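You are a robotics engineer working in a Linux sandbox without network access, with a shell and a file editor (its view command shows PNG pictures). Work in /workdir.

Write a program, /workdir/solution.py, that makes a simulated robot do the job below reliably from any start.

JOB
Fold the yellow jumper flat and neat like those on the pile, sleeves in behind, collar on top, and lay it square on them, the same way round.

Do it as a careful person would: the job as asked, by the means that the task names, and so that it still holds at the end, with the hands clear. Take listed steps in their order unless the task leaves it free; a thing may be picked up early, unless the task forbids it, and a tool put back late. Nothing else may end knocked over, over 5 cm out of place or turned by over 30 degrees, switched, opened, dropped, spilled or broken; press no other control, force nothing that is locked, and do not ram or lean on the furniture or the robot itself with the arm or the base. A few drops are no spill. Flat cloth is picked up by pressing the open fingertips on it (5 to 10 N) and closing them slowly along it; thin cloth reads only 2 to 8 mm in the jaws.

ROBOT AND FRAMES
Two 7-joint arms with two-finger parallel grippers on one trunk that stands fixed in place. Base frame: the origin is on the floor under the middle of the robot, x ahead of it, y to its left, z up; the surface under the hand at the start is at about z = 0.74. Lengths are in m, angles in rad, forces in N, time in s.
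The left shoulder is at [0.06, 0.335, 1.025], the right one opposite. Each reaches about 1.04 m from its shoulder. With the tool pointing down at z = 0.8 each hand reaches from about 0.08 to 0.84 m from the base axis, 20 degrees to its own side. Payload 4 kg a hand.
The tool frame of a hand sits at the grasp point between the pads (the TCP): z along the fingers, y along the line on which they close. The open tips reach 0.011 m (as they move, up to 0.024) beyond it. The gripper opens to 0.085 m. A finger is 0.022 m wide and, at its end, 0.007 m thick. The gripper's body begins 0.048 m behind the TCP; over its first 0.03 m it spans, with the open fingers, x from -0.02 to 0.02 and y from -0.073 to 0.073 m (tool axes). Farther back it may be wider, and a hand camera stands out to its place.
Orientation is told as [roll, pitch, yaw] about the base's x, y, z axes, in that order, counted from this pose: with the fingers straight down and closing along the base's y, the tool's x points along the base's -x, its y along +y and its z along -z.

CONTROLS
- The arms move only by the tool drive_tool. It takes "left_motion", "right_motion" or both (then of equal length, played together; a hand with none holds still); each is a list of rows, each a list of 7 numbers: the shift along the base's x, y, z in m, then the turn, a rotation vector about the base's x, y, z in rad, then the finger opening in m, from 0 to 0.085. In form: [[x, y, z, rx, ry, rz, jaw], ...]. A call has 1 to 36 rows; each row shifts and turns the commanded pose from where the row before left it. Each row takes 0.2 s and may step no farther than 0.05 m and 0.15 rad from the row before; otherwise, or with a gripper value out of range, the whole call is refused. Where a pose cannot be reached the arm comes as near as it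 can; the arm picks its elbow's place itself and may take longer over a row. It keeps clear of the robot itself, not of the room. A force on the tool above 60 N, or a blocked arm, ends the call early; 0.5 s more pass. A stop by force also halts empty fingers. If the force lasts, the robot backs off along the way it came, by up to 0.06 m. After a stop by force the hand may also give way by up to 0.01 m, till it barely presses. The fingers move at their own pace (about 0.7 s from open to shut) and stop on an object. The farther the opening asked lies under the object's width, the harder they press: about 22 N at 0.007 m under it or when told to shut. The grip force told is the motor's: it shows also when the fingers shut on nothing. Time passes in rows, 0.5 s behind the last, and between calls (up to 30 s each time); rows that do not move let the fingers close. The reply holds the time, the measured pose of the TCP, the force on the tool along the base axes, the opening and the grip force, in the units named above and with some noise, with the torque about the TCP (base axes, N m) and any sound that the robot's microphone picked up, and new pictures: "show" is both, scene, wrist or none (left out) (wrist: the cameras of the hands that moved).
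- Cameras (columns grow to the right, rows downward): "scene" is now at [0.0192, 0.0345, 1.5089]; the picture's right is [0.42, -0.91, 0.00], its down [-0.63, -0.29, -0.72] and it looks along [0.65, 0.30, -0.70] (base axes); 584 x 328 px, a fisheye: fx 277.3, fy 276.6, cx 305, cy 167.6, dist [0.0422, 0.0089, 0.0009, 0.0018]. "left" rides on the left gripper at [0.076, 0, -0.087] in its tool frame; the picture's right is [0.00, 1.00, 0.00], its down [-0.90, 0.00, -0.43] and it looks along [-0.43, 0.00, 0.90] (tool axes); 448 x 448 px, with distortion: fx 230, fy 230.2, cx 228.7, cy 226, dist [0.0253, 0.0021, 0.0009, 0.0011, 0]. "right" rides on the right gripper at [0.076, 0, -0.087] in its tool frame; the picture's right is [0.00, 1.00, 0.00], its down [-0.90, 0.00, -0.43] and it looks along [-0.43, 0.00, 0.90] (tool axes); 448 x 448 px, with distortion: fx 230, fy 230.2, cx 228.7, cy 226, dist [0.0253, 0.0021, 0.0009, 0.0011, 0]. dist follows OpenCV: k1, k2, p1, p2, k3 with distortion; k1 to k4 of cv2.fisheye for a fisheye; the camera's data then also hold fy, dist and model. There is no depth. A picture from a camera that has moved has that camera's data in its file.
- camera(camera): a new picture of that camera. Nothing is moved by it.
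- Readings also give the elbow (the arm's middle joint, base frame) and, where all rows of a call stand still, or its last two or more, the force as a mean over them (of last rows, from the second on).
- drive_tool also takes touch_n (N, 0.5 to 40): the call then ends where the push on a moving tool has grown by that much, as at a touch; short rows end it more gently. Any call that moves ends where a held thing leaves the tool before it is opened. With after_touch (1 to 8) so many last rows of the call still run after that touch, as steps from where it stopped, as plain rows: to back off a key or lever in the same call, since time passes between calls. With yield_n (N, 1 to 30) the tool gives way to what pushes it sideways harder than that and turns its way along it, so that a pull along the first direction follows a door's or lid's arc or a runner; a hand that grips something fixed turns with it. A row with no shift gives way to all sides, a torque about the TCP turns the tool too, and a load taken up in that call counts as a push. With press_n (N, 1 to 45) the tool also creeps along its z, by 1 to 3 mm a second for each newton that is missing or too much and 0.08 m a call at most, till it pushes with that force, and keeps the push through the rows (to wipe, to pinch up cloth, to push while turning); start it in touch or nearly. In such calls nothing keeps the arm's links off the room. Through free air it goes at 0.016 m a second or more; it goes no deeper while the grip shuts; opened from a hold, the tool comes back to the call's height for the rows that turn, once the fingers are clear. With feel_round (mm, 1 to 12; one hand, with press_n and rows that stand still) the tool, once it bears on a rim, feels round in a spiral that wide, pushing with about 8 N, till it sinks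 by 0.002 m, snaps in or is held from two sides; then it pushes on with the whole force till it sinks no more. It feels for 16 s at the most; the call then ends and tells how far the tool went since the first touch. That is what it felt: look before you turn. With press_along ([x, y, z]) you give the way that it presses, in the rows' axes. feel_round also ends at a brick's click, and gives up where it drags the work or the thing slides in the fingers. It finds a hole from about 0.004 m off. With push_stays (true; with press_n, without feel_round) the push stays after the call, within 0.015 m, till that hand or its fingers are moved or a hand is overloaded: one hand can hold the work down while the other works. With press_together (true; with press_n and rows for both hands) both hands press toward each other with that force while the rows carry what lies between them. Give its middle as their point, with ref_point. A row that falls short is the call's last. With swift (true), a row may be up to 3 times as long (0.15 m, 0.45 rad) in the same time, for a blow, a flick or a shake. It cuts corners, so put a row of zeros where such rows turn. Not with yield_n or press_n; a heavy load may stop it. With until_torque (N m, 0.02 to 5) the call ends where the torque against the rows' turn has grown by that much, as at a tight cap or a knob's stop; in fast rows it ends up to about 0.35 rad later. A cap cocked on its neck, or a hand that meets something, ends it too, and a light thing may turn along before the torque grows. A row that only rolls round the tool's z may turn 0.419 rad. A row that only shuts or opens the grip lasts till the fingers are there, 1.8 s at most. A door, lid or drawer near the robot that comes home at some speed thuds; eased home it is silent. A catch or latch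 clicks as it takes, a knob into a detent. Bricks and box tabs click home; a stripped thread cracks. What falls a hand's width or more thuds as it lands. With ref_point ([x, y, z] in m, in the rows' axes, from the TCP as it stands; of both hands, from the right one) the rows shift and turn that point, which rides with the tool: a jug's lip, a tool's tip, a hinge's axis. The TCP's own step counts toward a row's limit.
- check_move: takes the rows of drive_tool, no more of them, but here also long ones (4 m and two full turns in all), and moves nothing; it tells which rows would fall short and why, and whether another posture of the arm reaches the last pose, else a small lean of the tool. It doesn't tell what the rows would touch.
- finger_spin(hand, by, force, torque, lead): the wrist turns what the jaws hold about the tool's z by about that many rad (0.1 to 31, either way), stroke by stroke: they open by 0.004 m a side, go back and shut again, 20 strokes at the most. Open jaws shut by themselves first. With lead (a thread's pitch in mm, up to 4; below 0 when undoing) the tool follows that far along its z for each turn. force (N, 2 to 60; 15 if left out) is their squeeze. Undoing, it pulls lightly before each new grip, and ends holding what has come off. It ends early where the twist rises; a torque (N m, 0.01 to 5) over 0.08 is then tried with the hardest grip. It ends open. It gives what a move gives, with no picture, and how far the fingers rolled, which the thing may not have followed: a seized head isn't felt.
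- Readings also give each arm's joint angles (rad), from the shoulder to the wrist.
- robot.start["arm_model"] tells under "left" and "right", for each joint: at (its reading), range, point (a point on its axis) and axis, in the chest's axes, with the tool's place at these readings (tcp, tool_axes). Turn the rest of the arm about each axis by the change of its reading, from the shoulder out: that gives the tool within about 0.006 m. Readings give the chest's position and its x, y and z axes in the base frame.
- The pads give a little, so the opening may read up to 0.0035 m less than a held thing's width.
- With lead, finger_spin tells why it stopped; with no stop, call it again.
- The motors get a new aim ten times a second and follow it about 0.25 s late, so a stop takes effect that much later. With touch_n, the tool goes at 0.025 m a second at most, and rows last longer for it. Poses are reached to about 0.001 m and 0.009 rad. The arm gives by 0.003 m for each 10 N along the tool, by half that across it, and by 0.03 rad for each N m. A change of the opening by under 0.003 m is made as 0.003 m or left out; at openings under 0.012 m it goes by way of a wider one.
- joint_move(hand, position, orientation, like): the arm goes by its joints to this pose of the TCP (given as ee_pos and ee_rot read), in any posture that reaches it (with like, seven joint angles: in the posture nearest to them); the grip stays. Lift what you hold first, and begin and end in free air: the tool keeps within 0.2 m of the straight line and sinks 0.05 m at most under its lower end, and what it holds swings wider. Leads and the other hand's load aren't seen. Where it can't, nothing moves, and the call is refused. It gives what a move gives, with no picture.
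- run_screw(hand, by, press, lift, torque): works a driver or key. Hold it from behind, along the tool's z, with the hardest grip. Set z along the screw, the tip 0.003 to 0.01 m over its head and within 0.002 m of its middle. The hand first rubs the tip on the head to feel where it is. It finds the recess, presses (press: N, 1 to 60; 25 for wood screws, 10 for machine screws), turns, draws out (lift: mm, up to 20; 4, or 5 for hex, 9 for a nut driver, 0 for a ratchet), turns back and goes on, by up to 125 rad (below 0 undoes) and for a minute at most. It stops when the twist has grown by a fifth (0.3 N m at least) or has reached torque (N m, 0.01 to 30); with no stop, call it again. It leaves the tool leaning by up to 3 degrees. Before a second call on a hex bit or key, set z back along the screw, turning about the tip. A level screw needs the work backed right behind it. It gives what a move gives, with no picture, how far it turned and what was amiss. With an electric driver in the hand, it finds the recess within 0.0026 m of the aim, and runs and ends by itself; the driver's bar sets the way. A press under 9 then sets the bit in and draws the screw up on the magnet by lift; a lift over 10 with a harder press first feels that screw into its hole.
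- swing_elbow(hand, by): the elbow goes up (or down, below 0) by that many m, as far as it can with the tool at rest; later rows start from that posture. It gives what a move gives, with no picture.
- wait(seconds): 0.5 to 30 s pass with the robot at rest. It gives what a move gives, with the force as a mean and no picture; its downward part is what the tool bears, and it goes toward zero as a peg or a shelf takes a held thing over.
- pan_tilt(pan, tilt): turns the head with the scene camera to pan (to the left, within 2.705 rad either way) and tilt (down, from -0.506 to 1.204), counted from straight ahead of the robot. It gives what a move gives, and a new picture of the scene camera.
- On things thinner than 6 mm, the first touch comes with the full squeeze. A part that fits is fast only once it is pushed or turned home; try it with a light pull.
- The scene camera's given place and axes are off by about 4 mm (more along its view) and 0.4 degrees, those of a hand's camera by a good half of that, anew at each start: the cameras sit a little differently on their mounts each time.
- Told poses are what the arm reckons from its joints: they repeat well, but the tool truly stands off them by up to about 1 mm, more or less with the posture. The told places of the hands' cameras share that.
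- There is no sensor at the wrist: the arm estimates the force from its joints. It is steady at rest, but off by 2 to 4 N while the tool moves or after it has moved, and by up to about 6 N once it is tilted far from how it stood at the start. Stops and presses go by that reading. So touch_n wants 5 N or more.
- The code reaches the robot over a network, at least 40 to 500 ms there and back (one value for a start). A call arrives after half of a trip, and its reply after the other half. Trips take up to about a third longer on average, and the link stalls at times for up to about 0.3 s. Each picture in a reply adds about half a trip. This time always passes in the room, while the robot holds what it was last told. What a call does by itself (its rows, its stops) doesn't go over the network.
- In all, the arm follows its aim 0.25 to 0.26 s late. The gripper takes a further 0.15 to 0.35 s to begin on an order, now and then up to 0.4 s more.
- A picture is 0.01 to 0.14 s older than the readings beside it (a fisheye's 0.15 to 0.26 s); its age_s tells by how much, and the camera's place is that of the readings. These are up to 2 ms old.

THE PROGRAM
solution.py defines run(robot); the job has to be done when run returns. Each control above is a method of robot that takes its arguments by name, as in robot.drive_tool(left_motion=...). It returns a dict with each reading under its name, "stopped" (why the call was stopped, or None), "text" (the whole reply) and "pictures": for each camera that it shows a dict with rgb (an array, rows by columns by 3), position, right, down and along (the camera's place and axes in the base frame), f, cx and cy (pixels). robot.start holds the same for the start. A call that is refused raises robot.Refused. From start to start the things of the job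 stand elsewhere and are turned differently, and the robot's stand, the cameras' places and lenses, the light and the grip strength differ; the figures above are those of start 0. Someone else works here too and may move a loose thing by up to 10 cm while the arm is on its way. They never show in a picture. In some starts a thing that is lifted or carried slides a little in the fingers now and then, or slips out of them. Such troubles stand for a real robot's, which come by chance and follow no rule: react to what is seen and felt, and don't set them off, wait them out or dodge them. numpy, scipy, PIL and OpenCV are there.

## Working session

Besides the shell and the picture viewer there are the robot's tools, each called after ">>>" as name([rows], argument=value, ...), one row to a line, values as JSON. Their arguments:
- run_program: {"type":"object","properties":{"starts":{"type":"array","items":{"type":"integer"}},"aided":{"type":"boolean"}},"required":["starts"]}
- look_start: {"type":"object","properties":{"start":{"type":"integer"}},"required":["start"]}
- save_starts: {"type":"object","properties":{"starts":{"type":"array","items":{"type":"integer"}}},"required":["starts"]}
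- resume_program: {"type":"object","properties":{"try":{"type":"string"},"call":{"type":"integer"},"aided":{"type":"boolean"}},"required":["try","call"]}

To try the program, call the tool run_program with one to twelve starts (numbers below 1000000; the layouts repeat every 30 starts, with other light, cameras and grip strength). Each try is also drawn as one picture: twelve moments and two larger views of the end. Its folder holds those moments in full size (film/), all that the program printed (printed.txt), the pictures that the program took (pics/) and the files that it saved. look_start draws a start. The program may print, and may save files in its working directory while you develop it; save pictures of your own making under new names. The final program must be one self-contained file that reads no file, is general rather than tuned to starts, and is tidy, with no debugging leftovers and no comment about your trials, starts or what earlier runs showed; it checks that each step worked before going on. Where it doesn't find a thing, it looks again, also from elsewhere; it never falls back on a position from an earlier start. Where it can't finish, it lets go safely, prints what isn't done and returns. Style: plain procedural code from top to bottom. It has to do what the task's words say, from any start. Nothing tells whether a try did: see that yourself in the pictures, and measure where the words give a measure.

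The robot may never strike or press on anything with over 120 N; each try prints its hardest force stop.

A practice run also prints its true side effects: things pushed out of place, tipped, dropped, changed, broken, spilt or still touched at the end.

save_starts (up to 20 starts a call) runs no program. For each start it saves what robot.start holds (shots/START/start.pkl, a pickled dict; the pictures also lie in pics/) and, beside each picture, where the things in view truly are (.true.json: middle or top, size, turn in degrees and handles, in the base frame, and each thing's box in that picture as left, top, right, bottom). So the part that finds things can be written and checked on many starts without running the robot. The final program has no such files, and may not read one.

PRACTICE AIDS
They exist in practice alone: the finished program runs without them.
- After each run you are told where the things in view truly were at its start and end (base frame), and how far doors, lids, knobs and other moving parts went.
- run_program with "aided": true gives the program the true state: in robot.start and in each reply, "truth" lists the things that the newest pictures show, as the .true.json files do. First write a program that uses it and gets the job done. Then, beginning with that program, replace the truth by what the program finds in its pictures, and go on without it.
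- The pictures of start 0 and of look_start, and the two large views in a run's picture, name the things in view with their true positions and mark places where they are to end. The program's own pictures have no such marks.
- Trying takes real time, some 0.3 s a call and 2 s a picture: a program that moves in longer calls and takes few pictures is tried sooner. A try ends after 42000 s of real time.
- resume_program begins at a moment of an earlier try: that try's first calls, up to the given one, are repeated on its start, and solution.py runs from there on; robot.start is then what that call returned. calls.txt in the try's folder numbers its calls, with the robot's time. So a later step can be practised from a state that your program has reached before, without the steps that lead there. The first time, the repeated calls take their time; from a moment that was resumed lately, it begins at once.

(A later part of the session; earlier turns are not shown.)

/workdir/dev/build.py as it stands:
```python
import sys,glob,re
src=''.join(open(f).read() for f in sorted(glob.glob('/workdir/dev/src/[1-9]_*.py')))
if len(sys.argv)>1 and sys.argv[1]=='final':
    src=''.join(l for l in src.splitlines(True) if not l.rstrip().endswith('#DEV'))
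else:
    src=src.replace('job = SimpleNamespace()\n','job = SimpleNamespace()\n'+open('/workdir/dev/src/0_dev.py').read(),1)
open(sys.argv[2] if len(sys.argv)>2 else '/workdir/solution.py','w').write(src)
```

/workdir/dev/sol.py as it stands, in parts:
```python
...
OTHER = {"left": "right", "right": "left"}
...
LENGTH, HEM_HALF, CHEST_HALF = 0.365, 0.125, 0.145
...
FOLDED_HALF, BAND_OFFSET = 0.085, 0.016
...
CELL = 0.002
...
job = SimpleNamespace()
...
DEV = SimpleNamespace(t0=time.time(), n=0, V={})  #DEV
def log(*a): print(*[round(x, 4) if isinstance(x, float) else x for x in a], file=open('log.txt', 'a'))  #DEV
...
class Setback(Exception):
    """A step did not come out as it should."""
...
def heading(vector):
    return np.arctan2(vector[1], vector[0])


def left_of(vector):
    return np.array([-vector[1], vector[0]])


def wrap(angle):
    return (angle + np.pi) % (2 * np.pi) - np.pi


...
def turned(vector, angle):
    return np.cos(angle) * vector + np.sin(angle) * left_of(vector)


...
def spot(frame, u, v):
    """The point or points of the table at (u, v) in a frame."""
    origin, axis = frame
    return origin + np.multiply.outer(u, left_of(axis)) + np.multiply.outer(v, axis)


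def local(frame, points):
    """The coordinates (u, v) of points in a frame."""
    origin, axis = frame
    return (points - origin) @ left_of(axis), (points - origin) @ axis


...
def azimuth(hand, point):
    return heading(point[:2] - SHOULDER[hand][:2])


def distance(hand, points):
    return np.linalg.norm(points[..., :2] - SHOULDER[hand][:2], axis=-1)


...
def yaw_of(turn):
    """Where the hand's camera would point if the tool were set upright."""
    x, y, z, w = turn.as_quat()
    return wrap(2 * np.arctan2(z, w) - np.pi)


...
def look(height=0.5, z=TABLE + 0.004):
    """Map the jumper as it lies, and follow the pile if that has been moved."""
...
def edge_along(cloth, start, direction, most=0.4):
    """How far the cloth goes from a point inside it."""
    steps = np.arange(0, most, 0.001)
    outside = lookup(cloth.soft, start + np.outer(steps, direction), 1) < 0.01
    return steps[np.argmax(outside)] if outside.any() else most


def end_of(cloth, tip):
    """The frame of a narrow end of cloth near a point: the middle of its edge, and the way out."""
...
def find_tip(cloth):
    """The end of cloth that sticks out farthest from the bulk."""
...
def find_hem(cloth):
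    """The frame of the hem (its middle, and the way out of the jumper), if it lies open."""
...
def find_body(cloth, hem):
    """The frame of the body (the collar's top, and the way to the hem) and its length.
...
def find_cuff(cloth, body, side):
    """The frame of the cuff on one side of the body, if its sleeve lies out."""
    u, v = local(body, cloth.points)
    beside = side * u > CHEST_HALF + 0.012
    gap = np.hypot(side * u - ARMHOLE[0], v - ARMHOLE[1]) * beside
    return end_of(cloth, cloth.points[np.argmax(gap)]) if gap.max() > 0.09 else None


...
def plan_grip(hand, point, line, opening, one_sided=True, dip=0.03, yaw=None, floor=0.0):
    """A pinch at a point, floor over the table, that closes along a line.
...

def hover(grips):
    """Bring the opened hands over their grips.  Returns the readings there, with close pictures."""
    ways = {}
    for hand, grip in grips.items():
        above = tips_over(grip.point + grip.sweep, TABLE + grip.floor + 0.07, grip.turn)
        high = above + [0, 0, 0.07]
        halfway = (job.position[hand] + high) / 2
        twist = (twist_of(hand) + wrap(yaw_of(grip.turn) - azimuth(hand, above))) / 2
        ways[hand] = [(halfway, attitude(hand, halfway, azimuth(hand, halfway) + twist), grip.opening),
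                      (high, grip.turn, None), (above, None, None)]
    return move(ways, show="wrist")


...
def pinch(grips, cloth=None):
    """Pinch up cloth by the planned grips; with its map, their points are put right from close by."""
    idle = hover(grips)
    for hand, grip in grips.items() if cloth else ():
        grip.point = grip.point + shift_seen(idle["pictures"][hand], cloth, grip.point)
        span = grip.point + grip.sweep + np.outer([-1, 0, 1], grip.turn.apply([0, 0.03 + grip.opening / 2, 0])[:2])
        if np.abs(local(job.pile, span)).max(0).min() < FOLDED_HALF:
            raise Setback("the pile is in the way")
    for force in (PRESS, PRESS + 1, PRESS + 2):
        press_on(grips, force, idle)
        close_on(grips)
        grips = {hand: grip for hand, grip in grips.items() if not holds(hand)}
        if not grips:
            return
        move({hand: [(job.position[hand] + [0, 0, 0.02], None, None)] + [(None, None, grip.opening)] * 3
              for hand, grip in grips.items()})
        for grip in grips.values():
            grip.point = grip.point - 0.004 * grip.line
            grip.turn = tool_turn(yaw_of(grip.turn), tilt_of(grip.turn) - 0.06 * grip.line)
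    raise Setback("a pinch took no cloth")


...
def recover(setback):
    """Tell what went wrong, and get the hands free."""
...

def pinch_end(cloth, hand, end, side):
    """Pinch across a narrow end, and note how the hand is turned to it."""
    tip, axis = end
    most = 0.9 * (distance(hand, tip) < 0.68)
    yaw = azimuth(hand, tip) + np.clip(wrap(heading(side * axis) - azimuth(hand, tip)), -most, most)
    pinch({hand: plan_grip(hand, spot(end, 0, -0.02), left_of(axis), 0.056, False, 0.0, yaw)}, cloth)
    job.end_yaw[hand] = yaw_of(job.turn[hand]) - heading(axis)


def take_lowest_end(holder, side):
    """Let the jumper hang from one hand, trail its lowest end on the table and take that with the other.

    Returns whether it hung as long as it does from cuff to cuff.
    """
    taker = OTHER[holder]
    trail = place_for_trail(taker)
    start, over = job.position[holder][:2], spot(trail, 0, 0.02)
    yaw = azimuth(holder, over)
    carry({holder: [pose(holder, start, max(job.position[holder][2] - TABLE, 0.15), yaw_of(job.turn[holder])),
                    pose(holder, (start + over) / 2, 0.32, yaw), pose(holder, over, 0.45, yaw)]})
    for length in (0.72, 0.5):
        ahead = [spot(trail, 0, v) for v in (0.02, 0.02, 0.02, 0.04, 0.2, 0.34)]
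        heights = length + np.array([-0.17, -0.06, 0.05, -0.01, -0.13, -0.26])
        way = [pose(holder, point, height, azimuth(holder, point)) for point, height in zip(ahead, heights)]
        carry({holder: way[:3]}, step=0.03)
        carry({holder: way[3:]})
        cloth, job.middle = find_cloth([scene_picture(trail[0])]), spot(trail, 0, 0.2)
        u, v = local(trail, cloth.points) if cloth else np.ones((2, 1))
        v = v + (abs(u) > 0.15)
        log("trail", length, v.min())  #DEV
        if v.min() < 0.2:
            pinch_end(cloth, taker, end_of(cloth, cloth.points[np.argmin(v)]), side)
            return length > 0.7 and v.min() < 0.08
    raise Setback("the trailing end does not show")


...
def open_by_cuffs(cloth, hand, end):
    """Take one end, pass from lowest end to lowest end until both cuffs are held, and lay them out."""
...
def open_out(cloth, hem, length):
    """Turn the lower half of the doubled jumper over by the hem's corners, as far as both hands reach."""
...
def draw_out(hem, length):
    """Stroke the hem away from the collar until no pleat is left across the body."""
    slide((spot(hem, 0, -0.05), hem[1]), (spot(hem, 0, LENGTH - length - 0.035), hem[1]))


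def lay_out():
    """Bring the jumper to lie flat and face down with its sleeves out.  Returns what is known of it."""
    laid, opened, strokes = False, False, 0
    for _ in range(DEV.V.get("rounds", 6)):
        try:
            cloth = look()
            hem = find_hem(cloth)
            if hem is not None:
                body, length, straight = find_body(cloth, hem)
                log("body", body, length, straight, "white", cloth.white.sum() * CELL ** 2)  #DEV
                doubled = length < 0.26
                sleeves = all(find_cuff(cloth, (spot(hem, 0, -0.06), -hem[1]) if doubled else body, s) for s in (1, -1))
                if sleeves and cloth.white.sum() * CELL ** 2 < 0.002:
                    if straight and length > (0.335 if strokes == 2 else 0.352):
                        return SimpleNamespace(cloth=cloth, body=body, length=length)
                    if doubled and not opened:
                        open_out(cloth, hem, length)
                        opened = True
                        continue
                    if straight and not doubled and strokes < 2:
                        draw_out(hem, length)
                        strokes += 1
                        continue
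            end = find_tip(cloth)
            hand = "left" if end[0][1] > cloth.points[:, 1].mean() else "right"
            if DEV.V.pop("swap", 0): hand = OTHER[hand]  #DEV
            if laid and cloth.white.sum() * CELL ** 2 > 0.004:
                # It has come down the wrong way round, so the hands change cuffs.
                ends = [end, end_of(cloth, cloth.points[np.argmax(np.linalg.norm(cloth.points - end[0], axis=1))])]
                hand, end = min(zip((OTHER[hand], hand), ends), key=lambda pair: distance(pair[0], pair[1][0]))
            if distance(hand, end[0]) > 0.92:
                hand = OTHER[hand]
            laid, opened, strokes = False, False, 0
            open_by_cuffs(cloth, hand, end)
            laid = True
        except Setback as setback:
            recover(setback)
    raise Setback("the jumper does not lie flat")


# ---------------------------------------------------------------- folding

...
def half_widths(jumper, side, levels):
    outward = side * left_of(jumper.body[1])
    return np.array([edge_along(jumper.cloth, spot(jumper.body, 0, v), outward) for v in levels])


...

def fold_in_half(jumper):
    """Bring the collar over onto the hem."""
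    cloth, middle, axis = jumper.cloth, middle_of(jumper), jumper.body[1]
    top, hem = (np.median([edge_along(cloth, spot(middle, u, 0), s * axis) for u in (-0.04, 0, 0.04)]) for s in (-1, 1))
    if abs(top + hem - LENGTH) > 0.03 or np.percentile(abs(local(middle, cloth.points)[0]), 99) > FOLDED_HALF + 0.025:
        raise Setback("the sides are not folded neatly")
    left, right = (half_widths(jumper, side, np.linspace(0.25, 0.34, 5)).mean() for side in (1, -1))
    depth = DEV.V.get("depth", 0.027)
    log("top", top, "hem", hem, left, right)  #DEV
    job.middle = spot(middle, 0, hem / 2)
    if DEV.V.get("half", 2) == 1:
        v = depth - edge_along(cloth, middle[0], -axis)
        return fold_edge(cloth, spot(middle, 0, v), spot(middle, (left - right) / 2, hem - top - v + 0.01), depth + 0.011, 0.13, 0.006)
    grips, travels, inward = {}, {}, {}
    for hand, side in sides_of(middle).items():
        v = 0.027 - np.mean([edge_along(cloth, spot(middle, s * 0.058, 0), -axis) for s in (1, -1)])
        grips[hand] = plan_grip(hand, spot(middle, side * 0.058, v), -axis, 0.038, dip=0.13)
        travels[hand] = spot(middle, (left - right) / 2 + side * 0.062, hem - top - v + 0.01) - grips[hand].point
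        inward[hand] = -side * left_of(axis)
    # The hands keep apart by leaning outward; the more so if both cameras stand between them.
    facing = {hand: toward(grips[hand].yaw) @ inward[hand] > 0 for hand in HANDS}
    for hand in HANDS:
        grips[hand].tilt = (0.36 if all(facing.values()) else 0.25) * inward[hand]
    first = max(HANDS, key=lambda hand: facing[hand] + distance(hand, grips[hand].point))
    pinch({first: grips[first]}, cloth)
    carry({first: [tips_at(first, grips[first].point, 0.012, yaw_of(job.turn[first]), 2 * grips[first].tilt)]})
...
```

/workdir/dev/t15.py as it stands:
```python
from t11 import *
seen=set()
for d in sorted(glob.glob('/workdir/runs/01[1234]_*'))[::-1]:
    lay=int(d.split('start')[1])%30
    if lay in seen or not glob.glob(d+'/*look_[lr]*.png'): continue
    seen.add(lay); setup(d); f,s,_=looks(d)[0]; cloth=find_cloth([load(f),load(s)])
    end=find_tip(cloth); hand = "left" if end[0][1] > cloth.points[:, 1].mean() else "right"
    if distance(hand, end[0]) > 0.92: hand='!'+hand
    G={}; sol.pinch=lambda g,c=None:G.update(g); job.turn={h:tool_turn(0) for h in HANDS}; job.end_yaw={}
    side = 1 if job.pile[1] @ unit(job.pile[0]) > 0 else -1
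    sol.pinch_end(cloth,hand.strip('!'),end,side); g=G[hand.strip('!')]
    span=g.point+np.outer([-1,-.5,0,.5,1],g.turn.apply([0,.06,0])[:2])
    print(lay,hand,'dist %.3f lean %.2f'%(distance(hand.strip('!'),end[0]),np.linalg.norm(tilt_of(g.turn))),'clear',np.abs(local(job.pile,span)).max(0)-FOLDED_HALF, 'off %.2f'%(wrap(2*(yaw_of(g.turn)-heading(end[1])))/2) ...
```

```bash
cd /workdir/dev; cp -r src src_014b; python3 - <<'E'
p='src/3_steps.py'; s=open(p).read()
old=s[s.index('def lay_out():'):s.index('# ---------------------------------------------------------------- folding')]
new='''def lay_out():
    """Bring the jumper to lie flat and face down with its sleeves out.  Returns what is known of it."""
    laid, opened, stroked = False, False, 0.0
    for _ in range(DEV.V.get("rounds", 7)):
        try:
            cloth = look()
            hem = find_hem(cloth)
            if hem is not None:
                body, length = find_body(cloth, hem)
                log("body", body, length, "white", cloth.white.sum() * CELL ** 2)  #DEV
                doubled = 0 < length < 0.26
                sleeves = all(find_cuff(cloth, (spot(hem, 0, -0.06), -hem[1]) if doubled else body, s) for s in (1, -1))
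                if sleeves and cloth.white.sum() * CELL ** 2 < 0.002:
                    if doubled and not opened:
                        open_out(cloth, hem, length)
                        opened = True
                        continue
                    if max(0.26, stroked + 0.01) <= length < 0.352:
                        stroked = length
                        draw_out(hem, length)
                        continue
                    if length > 0.32:
                        return SimpleNamespace(cloth=cloth, body=body, length=length)
            end = find_tip(cloth)
            hand = "left" if end[0][1] > cloth.points[:, 1].mean() else "right"
            if DEV.V.pop("swap", 0): hand = OTHER[hand]  #DEV
            if laid:
                # It may have come down the wrong way round, so the hands change cuffs.
                ends = [end, end_of(cloth, cloth.points[np.argmax(np.linalg.norm(cloth.points - end[0], axis=1))])]
                hand, end = min(zip((OTHER[hand], hand), ends), key=lambda pair: distance(pair[0], pair[1][0]))
            if distance(hand, end[0]) > 0.92:
                hand = OTHER[hand]
            laid, opened, stroked = False, False, 0.0
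            open_by_cuffs(cloth, hand, end)
            laid = True
        except Setback as setback:
            recover(setback)
    raise Setback("the jumper does not lie flat")


'''
s=s.replace(old,new)

old=s[s.index('def pinch_end('):s.index('def take_lowest_end')]
new='''def pinch_end(cloth, hand, end, side):
    """Pinch across a narrow end, clear of the pile, and note how the hand is turned to it."""
    tip, axis = end
    most = 0.9 * (distance(hand, tip) < 0.68)
    yaw = azimuth(hand, tip) + np.clip(wrap(heading(side * axis) - azimuth(hand, tip)), -most, most)
    plans = [(depth, swing) for depth in (0.02, 0.03, 0.04) for swing in (0, -0.25, 0.25, -0.5, 0.5, -0.8, 0.8)]
    grips = [plan_grip(hand, spot(end, 0, -depth), turned(left_of(axis), swing), 0.056, False, 0.0, yaw)
             for depth, swing in plans]
    costs = [20 * depth + abs(swing) + 60 * max(0.025 - pile_gap(grip), 0) for (depth, swing), grip in zip(plans, grips)]
    pinch({hand: grips[np.argmin(costs)]}, cloth)
    job.end_yaw[hand] = yaw_of(job.turn[hand]) - heading(axis)


'''
s=s.replace(old,new)
s=s.replace('''def hover(grips):''','''def pile_gap(grip):
    """How far the fingers' knuckles keep from the pile in a grip."""
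    span = grip.point + grip.sweep + np.outer(np.linspace(-1, 1, 5), grip.turn.apply([0, 0.03 + grip.opening / 2, 0])[:2])
    return np.abs(local(job.pile, span)).max(0).min() - FOLDED_HALF


def hover(grips):''')
s=s.replace('''        span = grip.point + grip.sweep + np.outer([-1, 0, 1], grip.turn.apply([0, 0.03 + grip.opening / 2, 0])[:2])
        if np.abs(local(job.pile, span)).max(0).min() < FOLDED_HALF:
''','''        if pile_gap(grip) < 0:
''')

old=s[s.index('def fold_in_half('):s.index('    depth = DEV.V.get("depth"')]
new='''def spine_of(jumper):
    """The frame of the middle of the narrow body, along the line between its two folds."""
    levels = np.linspace(0.07, jumper.length - 0.025, 14)
    left, right = (half_widths(jumper, side, levels) for side in (1, -1))
    slope, offset = np.polyfit(levels - LENGTH / 2, (left - right) / 2, 1)
    log("spine", slope, offset, 1000 * left[::2], 1000 * right[::2])  #DEV
    return spot(jumper.body, offset, LENGTH / 2), turned(jumper.body[1], slope)


def fold_in_half(jumper):
    """Bring the collar over onto the hem."""
    cloth, middle = jumper.cloth, spine_of(jumper)
    axis = middle[1]
    top, hem = (np.median([edge_along(cloth, spot(middle, u, 0), s * axis) for u in (-0.04, 0, 0.04)]) for s in (-1, 1))
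    if not 0.32 < top + hem < LENGTH + 0.03 or np.percentile(abs(local(middle, cloth.points)[0]), 99) > FOLDED_HALF + 0.025:
        raise Setback("the sides are not folded neatly")
'''
s=s.replace(old,new)
s=s.replace('log("top", top, "hem", hem, left, right)','log("top", top, "hem", hem)')
s=s.replace('spot(middle, (left - right) / 2, hem - top - v + 0.01)','spot(middle, 0, hem - top - v + 0.01)')
s=s.replace('spot(middle, (left - right) / 2 + side * 0.062, hem','spot(middle, side * 0.062, hem')
open(p,'w').write(s)
E
python3 build.py dev /workdir/dev/sol.py; python3 t15.py 2>&1 | tail -30; cat hooks.py
```

```text
9 right dist 0.847 lean 0.81 clear [0.087 0.095 0.103 0.11  0.118] off 0.00
7 right dist 0.653 lean 0.00 clear [0.142 0.144 0.145 0.147 0.149] off 0.00
5 left dist 0.522 lean 0.00 clear [0.029 0.04  0.051 0.061 0.072] off -0.50
3 right dist 0.820 lean 0.66 clear [0.073 0.071 0.069 0.067 0.068] off -0.24
2 right dist 0.698 lean 0.00 clear [0.18  0.161 0.143 0.124 0.105] off 0.00
0 right dist 0.858 lean 0.78 clear [0.178 0.17  0.163 0.156 0.148] off -0.27
26 right dist 0.871 lean 0.78 clear [0.215 0.22  0.225 0.231 0.236] off -0.69
24 right dist 0.690 lean 0.00 clear [0.131 0.102 0.072 0.075 0.081] off 0.00
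20 right dist 0.896 lean 0.90 clear [0.185 0.195 0.218 0.242 0.265] off -0.57
15 right dist 0.822 lean 0.72 clear [0.112 0.106 0.099 0.093 0.093] off -0.09
14 left dist 0.506 lean 0.00 clear [0.136 0.149 0.162 0.175 0.188] off 0.00
10 right dist 0.670 lean 0.00 clear [0.126 0.128 0.141 0.155 0.169] off 0.00
6 right dist 0.573 lean 0.00 clear [0.272 0.248 0.223 0.199 0.175] off 0.00
27 right dist 0.748 lean 0.27 clear [0.184 0.185 0.187 0.188 0.19 ] off 0.00
25 right dist 0.510 lean 0.00 clear [0.101 0.09  0.091 0.091 0.092] off 0.00
22 right dist 0.443 lean 0.00 clear [0.074 0.068 0.064 0.06  0.057] off -0.00
21 right dist 0.522 lean 0.00 clear [0.254 0.248 0.243 0.237 0.231] off 0.00
19 right dist 0.539 lean 0.00 clear [0.194 0.184 0.174 0.164 0.155] off 0.00
18 right dist 0.606 lean 0.00 clear [0.126 0.114 0.101 0.089 0.076] off -0.00
17 left dist 0.582 lean 0.00 clear [0.24  0.263 0.286 0.309 0.332] off -0.00
16 right dist 0.603 lean 0.00 clear [0.249 0.236 0.223 0.21  0.197] off 0.00
12 right dist 0.500 lean 0.00 clear [0.083 0.088 0.092 0.096 0.1  ] off -0.00
11 right dist 0.719 lean 0.12 clear [0.136 0.136 0.136 0.137 0.137] off 0.00
1 right dist 0.685 lean 0.00 clear [0.238 0.24  0.242 0.244 0.246] off 0.00
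def _trail(r,*a): L.update(trail=r); rb.sym(r,[(.022,-.04),(.05,.2),(.05,.3)])
after('place_for_trail',_trail)
after("place_for_folding",lambda r,*a:L.update(body=r,cuffs={1:False,-1:False}))
def both(): rb.shape(L['body'],L[1]+[(-u,v) for u,v in L[-1][::-1]])
def _lb(r,*a):
    for s in (1,-1): L[s]=[(.125,-.045),(.127,.045)]+([(.365,.115),(.36,.16)] if L['cuffs'][s] else [(.335,.275),(.3,.3)])+[(.14,.165)]
    both()
after('lay_by_cuffs',_lb)
ZF=[(.08,.365),(.085,.17),(.27,.22),(.29,.19),(.085,.07),(.08,.02),(.047,0)]
ZR=[(.08,.365),(.085,.17),(.28,.16),(.29,.12),(.085,.05),(.08,.02),(.047,0)]
ST=[(.08,.365),(.085,.17),(.08,.02),(.047,0)]
def _oo(r,*a):
    L['body']=(spot(L['body'],-.02,.07),L['body'][1])
    for s in (1,-1): L[s]=[(.125,.365),(.145,.15)]+([(.36,.16),(.365,.115)] if L['cuffs'][s] else [(.3,.28),(.335,.255)])+[(.128,.04),(.047,0)]
    both()
after('open_out',_oo)
def _ff(r,j,side,v): Z=ZR if L['cuffs'][side] else ZF; L[side]=Z if v>.2 else [(.12,.365)]+Z[1:]; both()
after('fold_flap',_ff)
def _fs(r,j,side): L[side]=ST; both()
after('flip_sleeve',_fs)
def _pk(f): rb.sym(f,[(.08,.09),(.085,-.09)]); rb.band=f
after('fold_in_half',lambda r,*a:_pk((job.middle,L['body'][1])))
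def _sl(r,f,g,*a):
    if rb.band: _pk(g)
    else: L['body']=(spot(g,0,-LENGTH/2),g[1]); both()
    rb.near['slide%d'%len(rb.near)]=round(np.linalg.norm(f[0]-g[0]),2)
after('slide',_sl)
def _lf(r,*a): rb.sym((np.zeros(2),np.ones(2)),[(.01,0),(.01,.01)]); rb.band=None
_old=sol.close_on
def _co(g):
    _old(g)
    if rb.band: _lf(0)
sol.close_on=_co
```

```bash
cd /workdir/dev; grep -n "spine_of\|pile_gap\|stroked" src/3_steps.py; python3 build.py dev /workdir/dev/sol.py; time python3 mock.py 0 3 5 9 2>&1 | tail -30
```

```text
50:def pile_gap(grip):
105:        if pile_gap(grip) < 0:
220:    costs = [20 * depth + abs(swing) + 60 * max(0.025 - pile_gap(grip), 0) for (depth, swing), grip in zip(plans, grips)]
309:    laid, opened, stroked = False, False, 0.0
324:                    if max(0.26, stroked + 0.01) <= length < 0.352:
325:                        stroked = length
339:            laid, opened, stroked = False, False, 0.0
457:def spine_of(jumper):
468:    cloth, middle = jumper.cloth, spine_of(jumper)
The jumper lies folded on the pile.
real 12
0 t 343 held 105 far {} near {'slide0': 0.13, 'slide1': 0.21}
The jumper lies folded on the pile.
real 20
3 t 326 held 94 far {} near {'open_by_cuffs.press_on pile': -0.006, 'open_by_cuffs.close_on pile': -0.006, 'slide2': 0.47}
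The jumper lies folded on the pile.
real 29
5 t 284 held 95 far {} near {'slide0': 0.04}
The jumper lies folded on the pile.
real 40
9 t 335 held 105 far {'fold_edge.hover': 0.729} near {'open_by_cuffs.press_on pile': -0.0, 'open_by_cuffs.close_on pile': -0.0, 'slide2': 0.15, 'slide3': 0.03}
real	0m40.981s
user	0m39.869s
sys	0m1.815s
```

```bash
cd /workdir/dev; python3 build.py; cp -r src src_015; python3 -c "import ast;ast.parse(open('/workdir/solution.py').read())"; tail -3 /workdir/solution.py | cut -c1-200
```

```text
VARIANTS = {0: dict(half=2), 3: dict(half=1), 9: dict(half=2), 15: dict(half=1, depth=0.045), 20: dict(half=2, pat=15), 26: dict(half=1, room=0.05), 14: dict(half=2), 5: dict(half=1, depth=0.045), 2: 
```

>>> run_program(starts=[120,123,129,135,140,146,134,125,122,144,127,130], aided=true)

```text
start 120: the program ran to its end; ended at 562 s after 216 calls; force stops 0; side effects: none; picture: runs/015_start120/film.png
truly, at the start (base frame, m): yellow jumper middle [0.524, 0.438, 0.764], its own corners (two of the hem, then the upper outer ends) [[0.544, 0.534, 0.745], [0.606, 0.346, 0.743], [0.545, 0.394, 0.749], [0.469, 0.437, 0.743]], the middle of its top edge [0.591, 0.458, 0.741], 20% lying open; folded yellow jumper middle [0.539, 0.082, 0.778], turned -74.0 degrees; folded yellow jumper middle [0.54, 0.104, 0.753], turned -76.0 degrees
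truly, at the end (base frame, m): yellow jumper middle [0.522, 0.085, 0.806], its own corners (two of the hem, then the upper outer ends) [[0.599, 0.056, 0.801], [0.571, 0.125, 0.806], [0.571, 0.092, 0.802], [0.55, 0.12, 0.803]], the middle of its top edge [0.611, 0.118, 0.793], 22% lying open; scarf middle [0.558, -0.4, 0.803], its own corners [[0.786, -0.507, 0.803], [0.792, -0.319, 0.803], [0.334, -0.299, 0.803], [0.328, -0.487, 0.803]], 100% lying open
a hand did not get where it was sent
The jumper lies folded on the pile.
real 3522

start 123: the program ran to its end; ended at 403 s after 161 calls; force stops 0; side effects: none; picture: runs/015_start123/film.png
truly, at the start (base frame, m): yellow jumper middle [0.499, 0.392, 0.764], its own corners (two of the hem, then the upper outer ends) [[0.509, 0.489, 0.745], [0.59, 0.309, 0.743], [0.525, 0.35, 0.748], [0.444, 0.385, 0.743]], the middle of its top edge [0.563, 0.418, 0.741], 20% lying open; folded yellow jumper middle [0.515, 0.145, 0.778], turned -77.0 degrees; folded yellow jumper middle [0.516, 0.166, 0.753], turned -80.0 degrees
truly, at the end (base frame, m): yellow jumper middle [0.621, 0.516, 0.755], its own corners (two of the hem, then the upper outer ends) [[0.726, 0.515, 0.76], [0.707, 0.584, 0.763], [0.609, 0.463, 0.775], [0.58, 0.547, 0.763]], the middle of its top edge [0.629, 0.525, 0.758], 31% lying open; scarf middle [0.508, -0.4, 0.803], its own corners [[0.736, -0.507, 0.803], [0.742, -0.319, 0.803], [0.284, -0.299, 0.803], [0.278, -0.487, 0.803]], 100% lying open
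the cloth has slipped from the fingers
the sides are not folded neatly
the sides are not folded neatly
a fold did not work
Not done: the jumper does not lie folded on the pile.
real 2398

start 129: the program ran to its end; ended at 519 s after 198 calls; force stops 0; side effects: none; picture: runs/015_start129/film.png
truly, at the start (base frame, m): yellow jumper middle [0.449, 0.488, 0.764], its own corners (two of the hem, then the upper outer ends) [[0.476, 0.582, 0.745], [0.524, 0.39, 0.743], [0.467, 0.442, 0.748], [0.395, 0.491, 0.743]], the middle of its top edge [0.518, 0.502, 0.741], 20% lying open; folded yellow jumper middle [0.374, 0.22, 0.778], turned -93.0 degrees; folded yellow jumper middle [0.382, 0.227, 0.753], turned -96.0 degrees
truly, at the end (base frame, m): yellow jumper middle [0.353, 0.214, 0.806], its own corners (two of the hem, then the upper outer ends) [[0.391, 0.167, 0.799], [0.409, 0.244, 0.799], [0.405, 0.195, 0.796], [0.373, 0.259, 0.807]], the middle of its top edge [0.458, 0.203, 0.793], 22% lying open; scarf middle [0.458, -0.35, 0.803], its own corners [[0.686, -0.457, 0.803], [0.692, -0.269, 0.803], [0.234, -0.249, 0.803], [0.228, -0.437, 0.803]], 100% lying open; folded yellow jumper middle [0.374, 0.22, 0.778], turned -93.0 degrees; folded yellow jumper middle [0.382, 0.227, 0.753], turned -96.0 degrees
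The jumper lies folded on the pile.
real 3363

start 135: the program ran to its end; ended at 547 s after 180 calls; force stops 0; side effects: none; picture: runs/015_start135/film.png
truly, at the start (base frame, m): yellow jumper middle [0.577, 0.363, 0.764], its own corners (two of the hem, then the upper outer ends) [[0.608, 0.455, 0.745], [0.648, 0.262, 0.743], [0.594, 0.316, 0.748], [0.523, 0.368, 0.743]], the middle of its top edge [0.646, 0.374, 0.741], 20% lying open; folded yellow jumper middle [0.571, 0.061, 0.778], turned -72.0 degrees; folded yellow jumper middle [0.572, 0.082, 0.753], turned -75.0 degrees
truly, at the end (base frame, m): yellow jumper middle [0.643, 0.399, 0.746], its own corners (two of the hem, then the upper outer ends) [[0.602, 0.76, 0.749], [0.705, 0.143, 0.747], [0.62, 0.233, 0.741], [0.492, 0.51, 0.741]], the middle of its top edge [0.525, 0.354, 0.742], 72% lying open; scarf middle [0.558, -0.5, 0.803], its own corners [[0.786, -0.607, 0.803], [0.792, -0.419, 0.803], [0.334, -0.399, 0.803], [0.328, -0.587, 0.803]], 100% lying open
the jumper does not lie flat
Not done: the jumper does not lie folded on the pile.
real 4661

start 140: the program ran to its end; ended at 562 s after 200 calls; force stops 0; side effects: none; picture: runs/015_start140/film.png
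truly, at the start (base frame, m): yellow jumper middle [0.52, 0.46, 0.764], its own corners (two of the hem, then the upper outer ends) [[0.521, 0.557, 0.745], [0.619, 0.386, 0.743], [0.55, 0.42, 0.748], [0.467, 0.447, 0.743]], the middle of its top edge [0.582, 0.492, 0.741], 20% lying open; folded yellow jumper middle [0.487, 0.026, 0.778], turned -55.0 degrees; folded yellow jumper middle [0.489, 0.042, 0.753], turned -58.0 degrees
truly, at the end (base frame, m): yellow jumper middle [0.477, 0.012, 0.807], its own corners (two of the hem, then the upper outer ends) [[0.552, -0.009, 0.806], [0.498, 0.076, 0.802], [0.537, 0.044, 0.796], [0.435, 0.075, 0.811]], the middle of its top edge [0.556, 0.084, 0.793], 22% lying open; scarf middle [0.458, -0.4, 0.803], its own corners [[0.686, -0.507, 0.803], [0.692, -0.319, 0.803], [0.234, -0.299, 0.803], [0.228, -0.487, 0.803]], 100% lying open
The jumper lies folded on the pile.
real 3710

start 146: the program ran to its end; ended at 494 s after 188 calls; force stops 0; side effects: none; picture: runs/015_start146/film.png
truly, at the start (base frame, m): yellow jumper middle [0.593, 0.351, 0.764], its own corners (two of the hem, then the upper outer ends) [[0.586, 0.449, 0.745], [0.697, 0.285, 0.743], [0.626, 0.314, 0.749], [0.541, 0.335, 0.743]], the middle of its top edge [0.652, 0.388, 0.741], 20% lying open; folded yellow jumper middle [0.575, -0.008, 0.778], turned -107.0 degrees; folded yellow jumper middle [0.58, -0.003, 0.753], turned -110.0 degrees
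truly, at the end (base frame, m): yellow jumper middle [0.506, 0.006, 0.781], its own corners (two of the hem, then the upper outer ends) [[0.624, -0.069, 0.812], [0.472, 0.021, 0.764], [0.416, -0.004, 0.751], [0.447, 0.056, 0.753]], the middle of its top edge [0.391, 0.059, 0.746], 34% lying open; scarf middle [0.558, -0.5, 0.803], its own corners [[0.786, -0.607, 0.803], [0.792, -0.419, 0.803], [0.334, -0.399, 0.803], [0.328, -0.587, 0.803]], 100% lying open
the jumper does not lie neatly on the pile
Not done: the jumper does not lie folded on the pile.
real 2828

start 134: the program ran to its end; ended at 545 s after 196 calls; force stops 0; side effects: none; picture: runs/015_start134/film.png
truly, at the start (base frame, m): yellow jumper middle [0.644, 0.158, 0.764], its own corners (two of the hem, then the upper outer ends) [[0.644, 0.06, 0.745], [0.544, 0.231, 0.743], [0.613, 0.197, 0.749], [0.697, 0.171, 0.743]], the middle of its top edge [0.582, 0.125, 0.741], 20% lying open; folded yellow jumper middle [0.74, 0.49, 0.778], turned 95.0 degrees; folded yellow jumper middle [0.737, 0.479, 0.753], turned 93.0 degrees
truly, at the end (base frame, m): yellow jumper middle [0.753, 0.494, 0.808], its own corners (two of the hem, then the upper outer ends) [[0.712, 0.557, 0.801], [0.714, 0.459, 0.809], [0.71, 0.537, 0.798], [0.699, 0.45, 0.796]], the middle of its top edge [0.66, 0.481, 0.793], 21% lying open; scarf middle [0.643, 0.95, 0.803], its own corners [[0.414, 1.057, 0.803], [0.408, 0.869, 0.803], [0.866, 0.849, 0.803], [0.872, 1.037, 0.803]], 100% lying open; sealed box of size dots middle [0.27, 0.67, 0.77], turned 95.0 degrees
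The jumper lies folded on the pile.
real 3700

start 125: the program ran to its end; ended at 477 s after 174 calls; force stops 0; side effects: none; picture: runs/015_start125/film.png
truly, at the start (base frame, m): yellow jumper middle [0.666, 0.269, 0.764], its own corners (two of the hem, then the upper outer ends) [[0.654, 0.172, 0.745], [0.577, 0.354, 0.743], [0.641, 0.311, 0.749], [0.721, 0.275, 0.743]], the middle of its top edge [0.601, 0.244, 0.741], 20% lying open; folded yellow jumper middle [0.604, 0.484, 0.778], turned 70.0 degrees; folded yellow jumper middle [0.6, 0.48, 0.753], turned 67.0 degrees
truly, at the end (base frame, m): yellow jumper middle [0.633, 0.486, 0.807], its own corners (two of the hem, then the upper outer ends) [[0.586, 0.545, 0.799], [0.58, 0.415, 0.807], [0.66, 0.525, 0.81], [0.62, 0.465, 0.801]], the middle of its top edge [0.563, 0.513, 0.811], 24% lying open; sealed box of size dots middle [0.27, 0.77, 0.77], turned 95.0 degrees; scarf middle [0.643, 1.05, 0.803], its own corners [[0.414, 1.157, 0.803], [0.408, 0.969, 0.803], [0.866, 0.949, 0.803], [0.872, 1.137, 0.803]], 100% lying open
The jumper lies folded on the pile.
real 3407

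start 122: the program ran to its end; ended at 582 s after 235 calls; force stops 0; side effects: none; picture: runs/015_start122/film.png
truly, at the start (base frame, m): yellow jumper middle [0.645, -0.057, 0.764], its own corners (two of the hem, then the upper outer ends) [[0.645, 0.041, 0.745], [0.745, -0.13, 0.743], [0.676, -0.096, 0.749], [0.592, -0.07, 0.743]], the middle of its top edge [0.707, -0.024, 0.741], 20% lying open; folded yellow jumper middle [0.63, -0.343, 0.778], turned -99.0 degrees; folded yellow jumper middle [0.637, -0.337, 0.753], turned -102.0 degrees
truly, at the end (base frame, m): yellow jumper middle [0.719, 0.068, 0.745], its own corners (two of the hem, then the upper outer ends) [[0.7, 0.422, 0.748], [0.791, -0.192, 0.743], [0.625, -0.11, 0.741], [0.571, 0.194, 0.741]], the middle of its top edge [0.548, 0.034, 0.742], 87% lying open; folded yellow jumper middle [0.63, -0.343, 0.778], turned -99.0 degrees
forced
the trailing end does not show
real 4219

start 144: the program ran to its end; ended at 411 s after 167 calls; force stops 0; side effects: none; picture: runs/015_start144/film.png
truly, at the start (base frame, m): yellow jumper middle [0.641, -0.032, 0.764], its own corners (two of the hem, then the upper outer ends) [[0.653, 0.065, 0.745], [0.73, -0.117, 0.743], [0.666, -0.074, 0.749], [0.586, -0.038, 0.743]], the middle of its top edge [0.706, -0.007, 0.741], 20% lying open; folded yellow jumper middle [0.662, -0.326, 0.778], turned -58.0 degrees; folded yellow jumper middle [0.662, -0.309, 0.753], turned -60.0 degrees
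truly, at the end (base frame, m): yellow jumper middle [0.777, 0.193, 0.756], its own corners (two of the hem, then the upper outer ends) [[0.841, 0.152, 0.757], [0.82, 0.227, 0.762], [0.811, 0.19, 0.745], [0.766, 0.275, 0.753]], the middle of its top edge [0.863, 0.198, 0.752], 22% lying open
the packet is not neat
Not done: the jumper does not lie folded on the pile.
real 2566

start 127: the program ran to its end; ended at 490 s after 196 calls; force stops 0; side effects: none; picture: runs/015_start127/film.png
truly, at the start (base frame, m): yellow jumper middle [0.631, -0.039, 0.764], its own corners (two of the hem, then the upper outer ends) [[0.663, 0.053, 0.745], [0.701, -0.141, 0.743], [0.647, -0.086, 0.748], [0.577, -0.034, 0.743]], the middle of its top edge [0.7, -0.028, 0.741], 20% lying open; folded yellow jumper middle [0.595, -0.391, 0.778], turned -77.0 degrees; folded yellow jumper middle [0.596, -0.37, 0.753], turned -80.0 degrees
truly, at the end (base frame, m): yellow jumper middle [0.577, -0.369, 0.806], its own corners (two of the hem, then the upper outer ends) [[0.643, -0.382, 0.8], [0.63, -0.307, 0.802], [0.606, -0.378, 0.803], [0.622, -0.337, 0.796]], the middle of its top edge [0.683, -0.369, 0.793], 21% lying open; scarf middle [0.608, -0.8, 0.803], its own corners [[0.837, -0.907, 0.803], [0.843, -0.719, 0.803], [0.384, -0.699, 0.803], [0.378, -0.887, 0.803]], 100% lying open
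forced
Not done: the jumper does not lie folded on the pile.
real 3221

start 130: the program ran to its end; ended at 456 s after 177 calls; force stops 0; side effects: none; picture: runs/015_start130/film.png
truly, at the start (base frame, m): yellow jumper middle [0.598, 0.134, 0.764], its own corners (two of the hem, then the upper outer ends) [[0.647, 0.219, 0.745], [0.649, 0.021, 0.743], [0.605, 0.085, 0.748], [0.546, 0.149, 0.743]], the middle of its top edge [0.668, 0.132, 0.741], 20% lying open; folded yellow jumper middle [0.593, -0.241, 0.778], turned -63.0 degrees; folded yellow jumper middle [0.593, -0.223, 0.753], turned -66.0 degrees
truly, at the end (base frame, m): yellow jumper middle [0.583, -0.243, 0.807], its own corners (two of the hem, then the upper outer ends) [[0.649, -0.249, 0.797], [0.62, -0.182, 0.801], [0.649, -0.232, 0.796], [0.614, -0.189, 0.802]], the middle of its top edge [0.68, -0.207, 0.791], 21% lying open; scarf middle [0.608, -0.7, 0.803], its own corners [[0.836, -0.807, 0.803], [0.842, -0.619, 0.803], [0.384, -0.599, 0.803], [0.378, -0.787, 0.803]], 100% lying open
The jumper lies folded on the pile.
a hand did not get where it was sent
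real 3017
```

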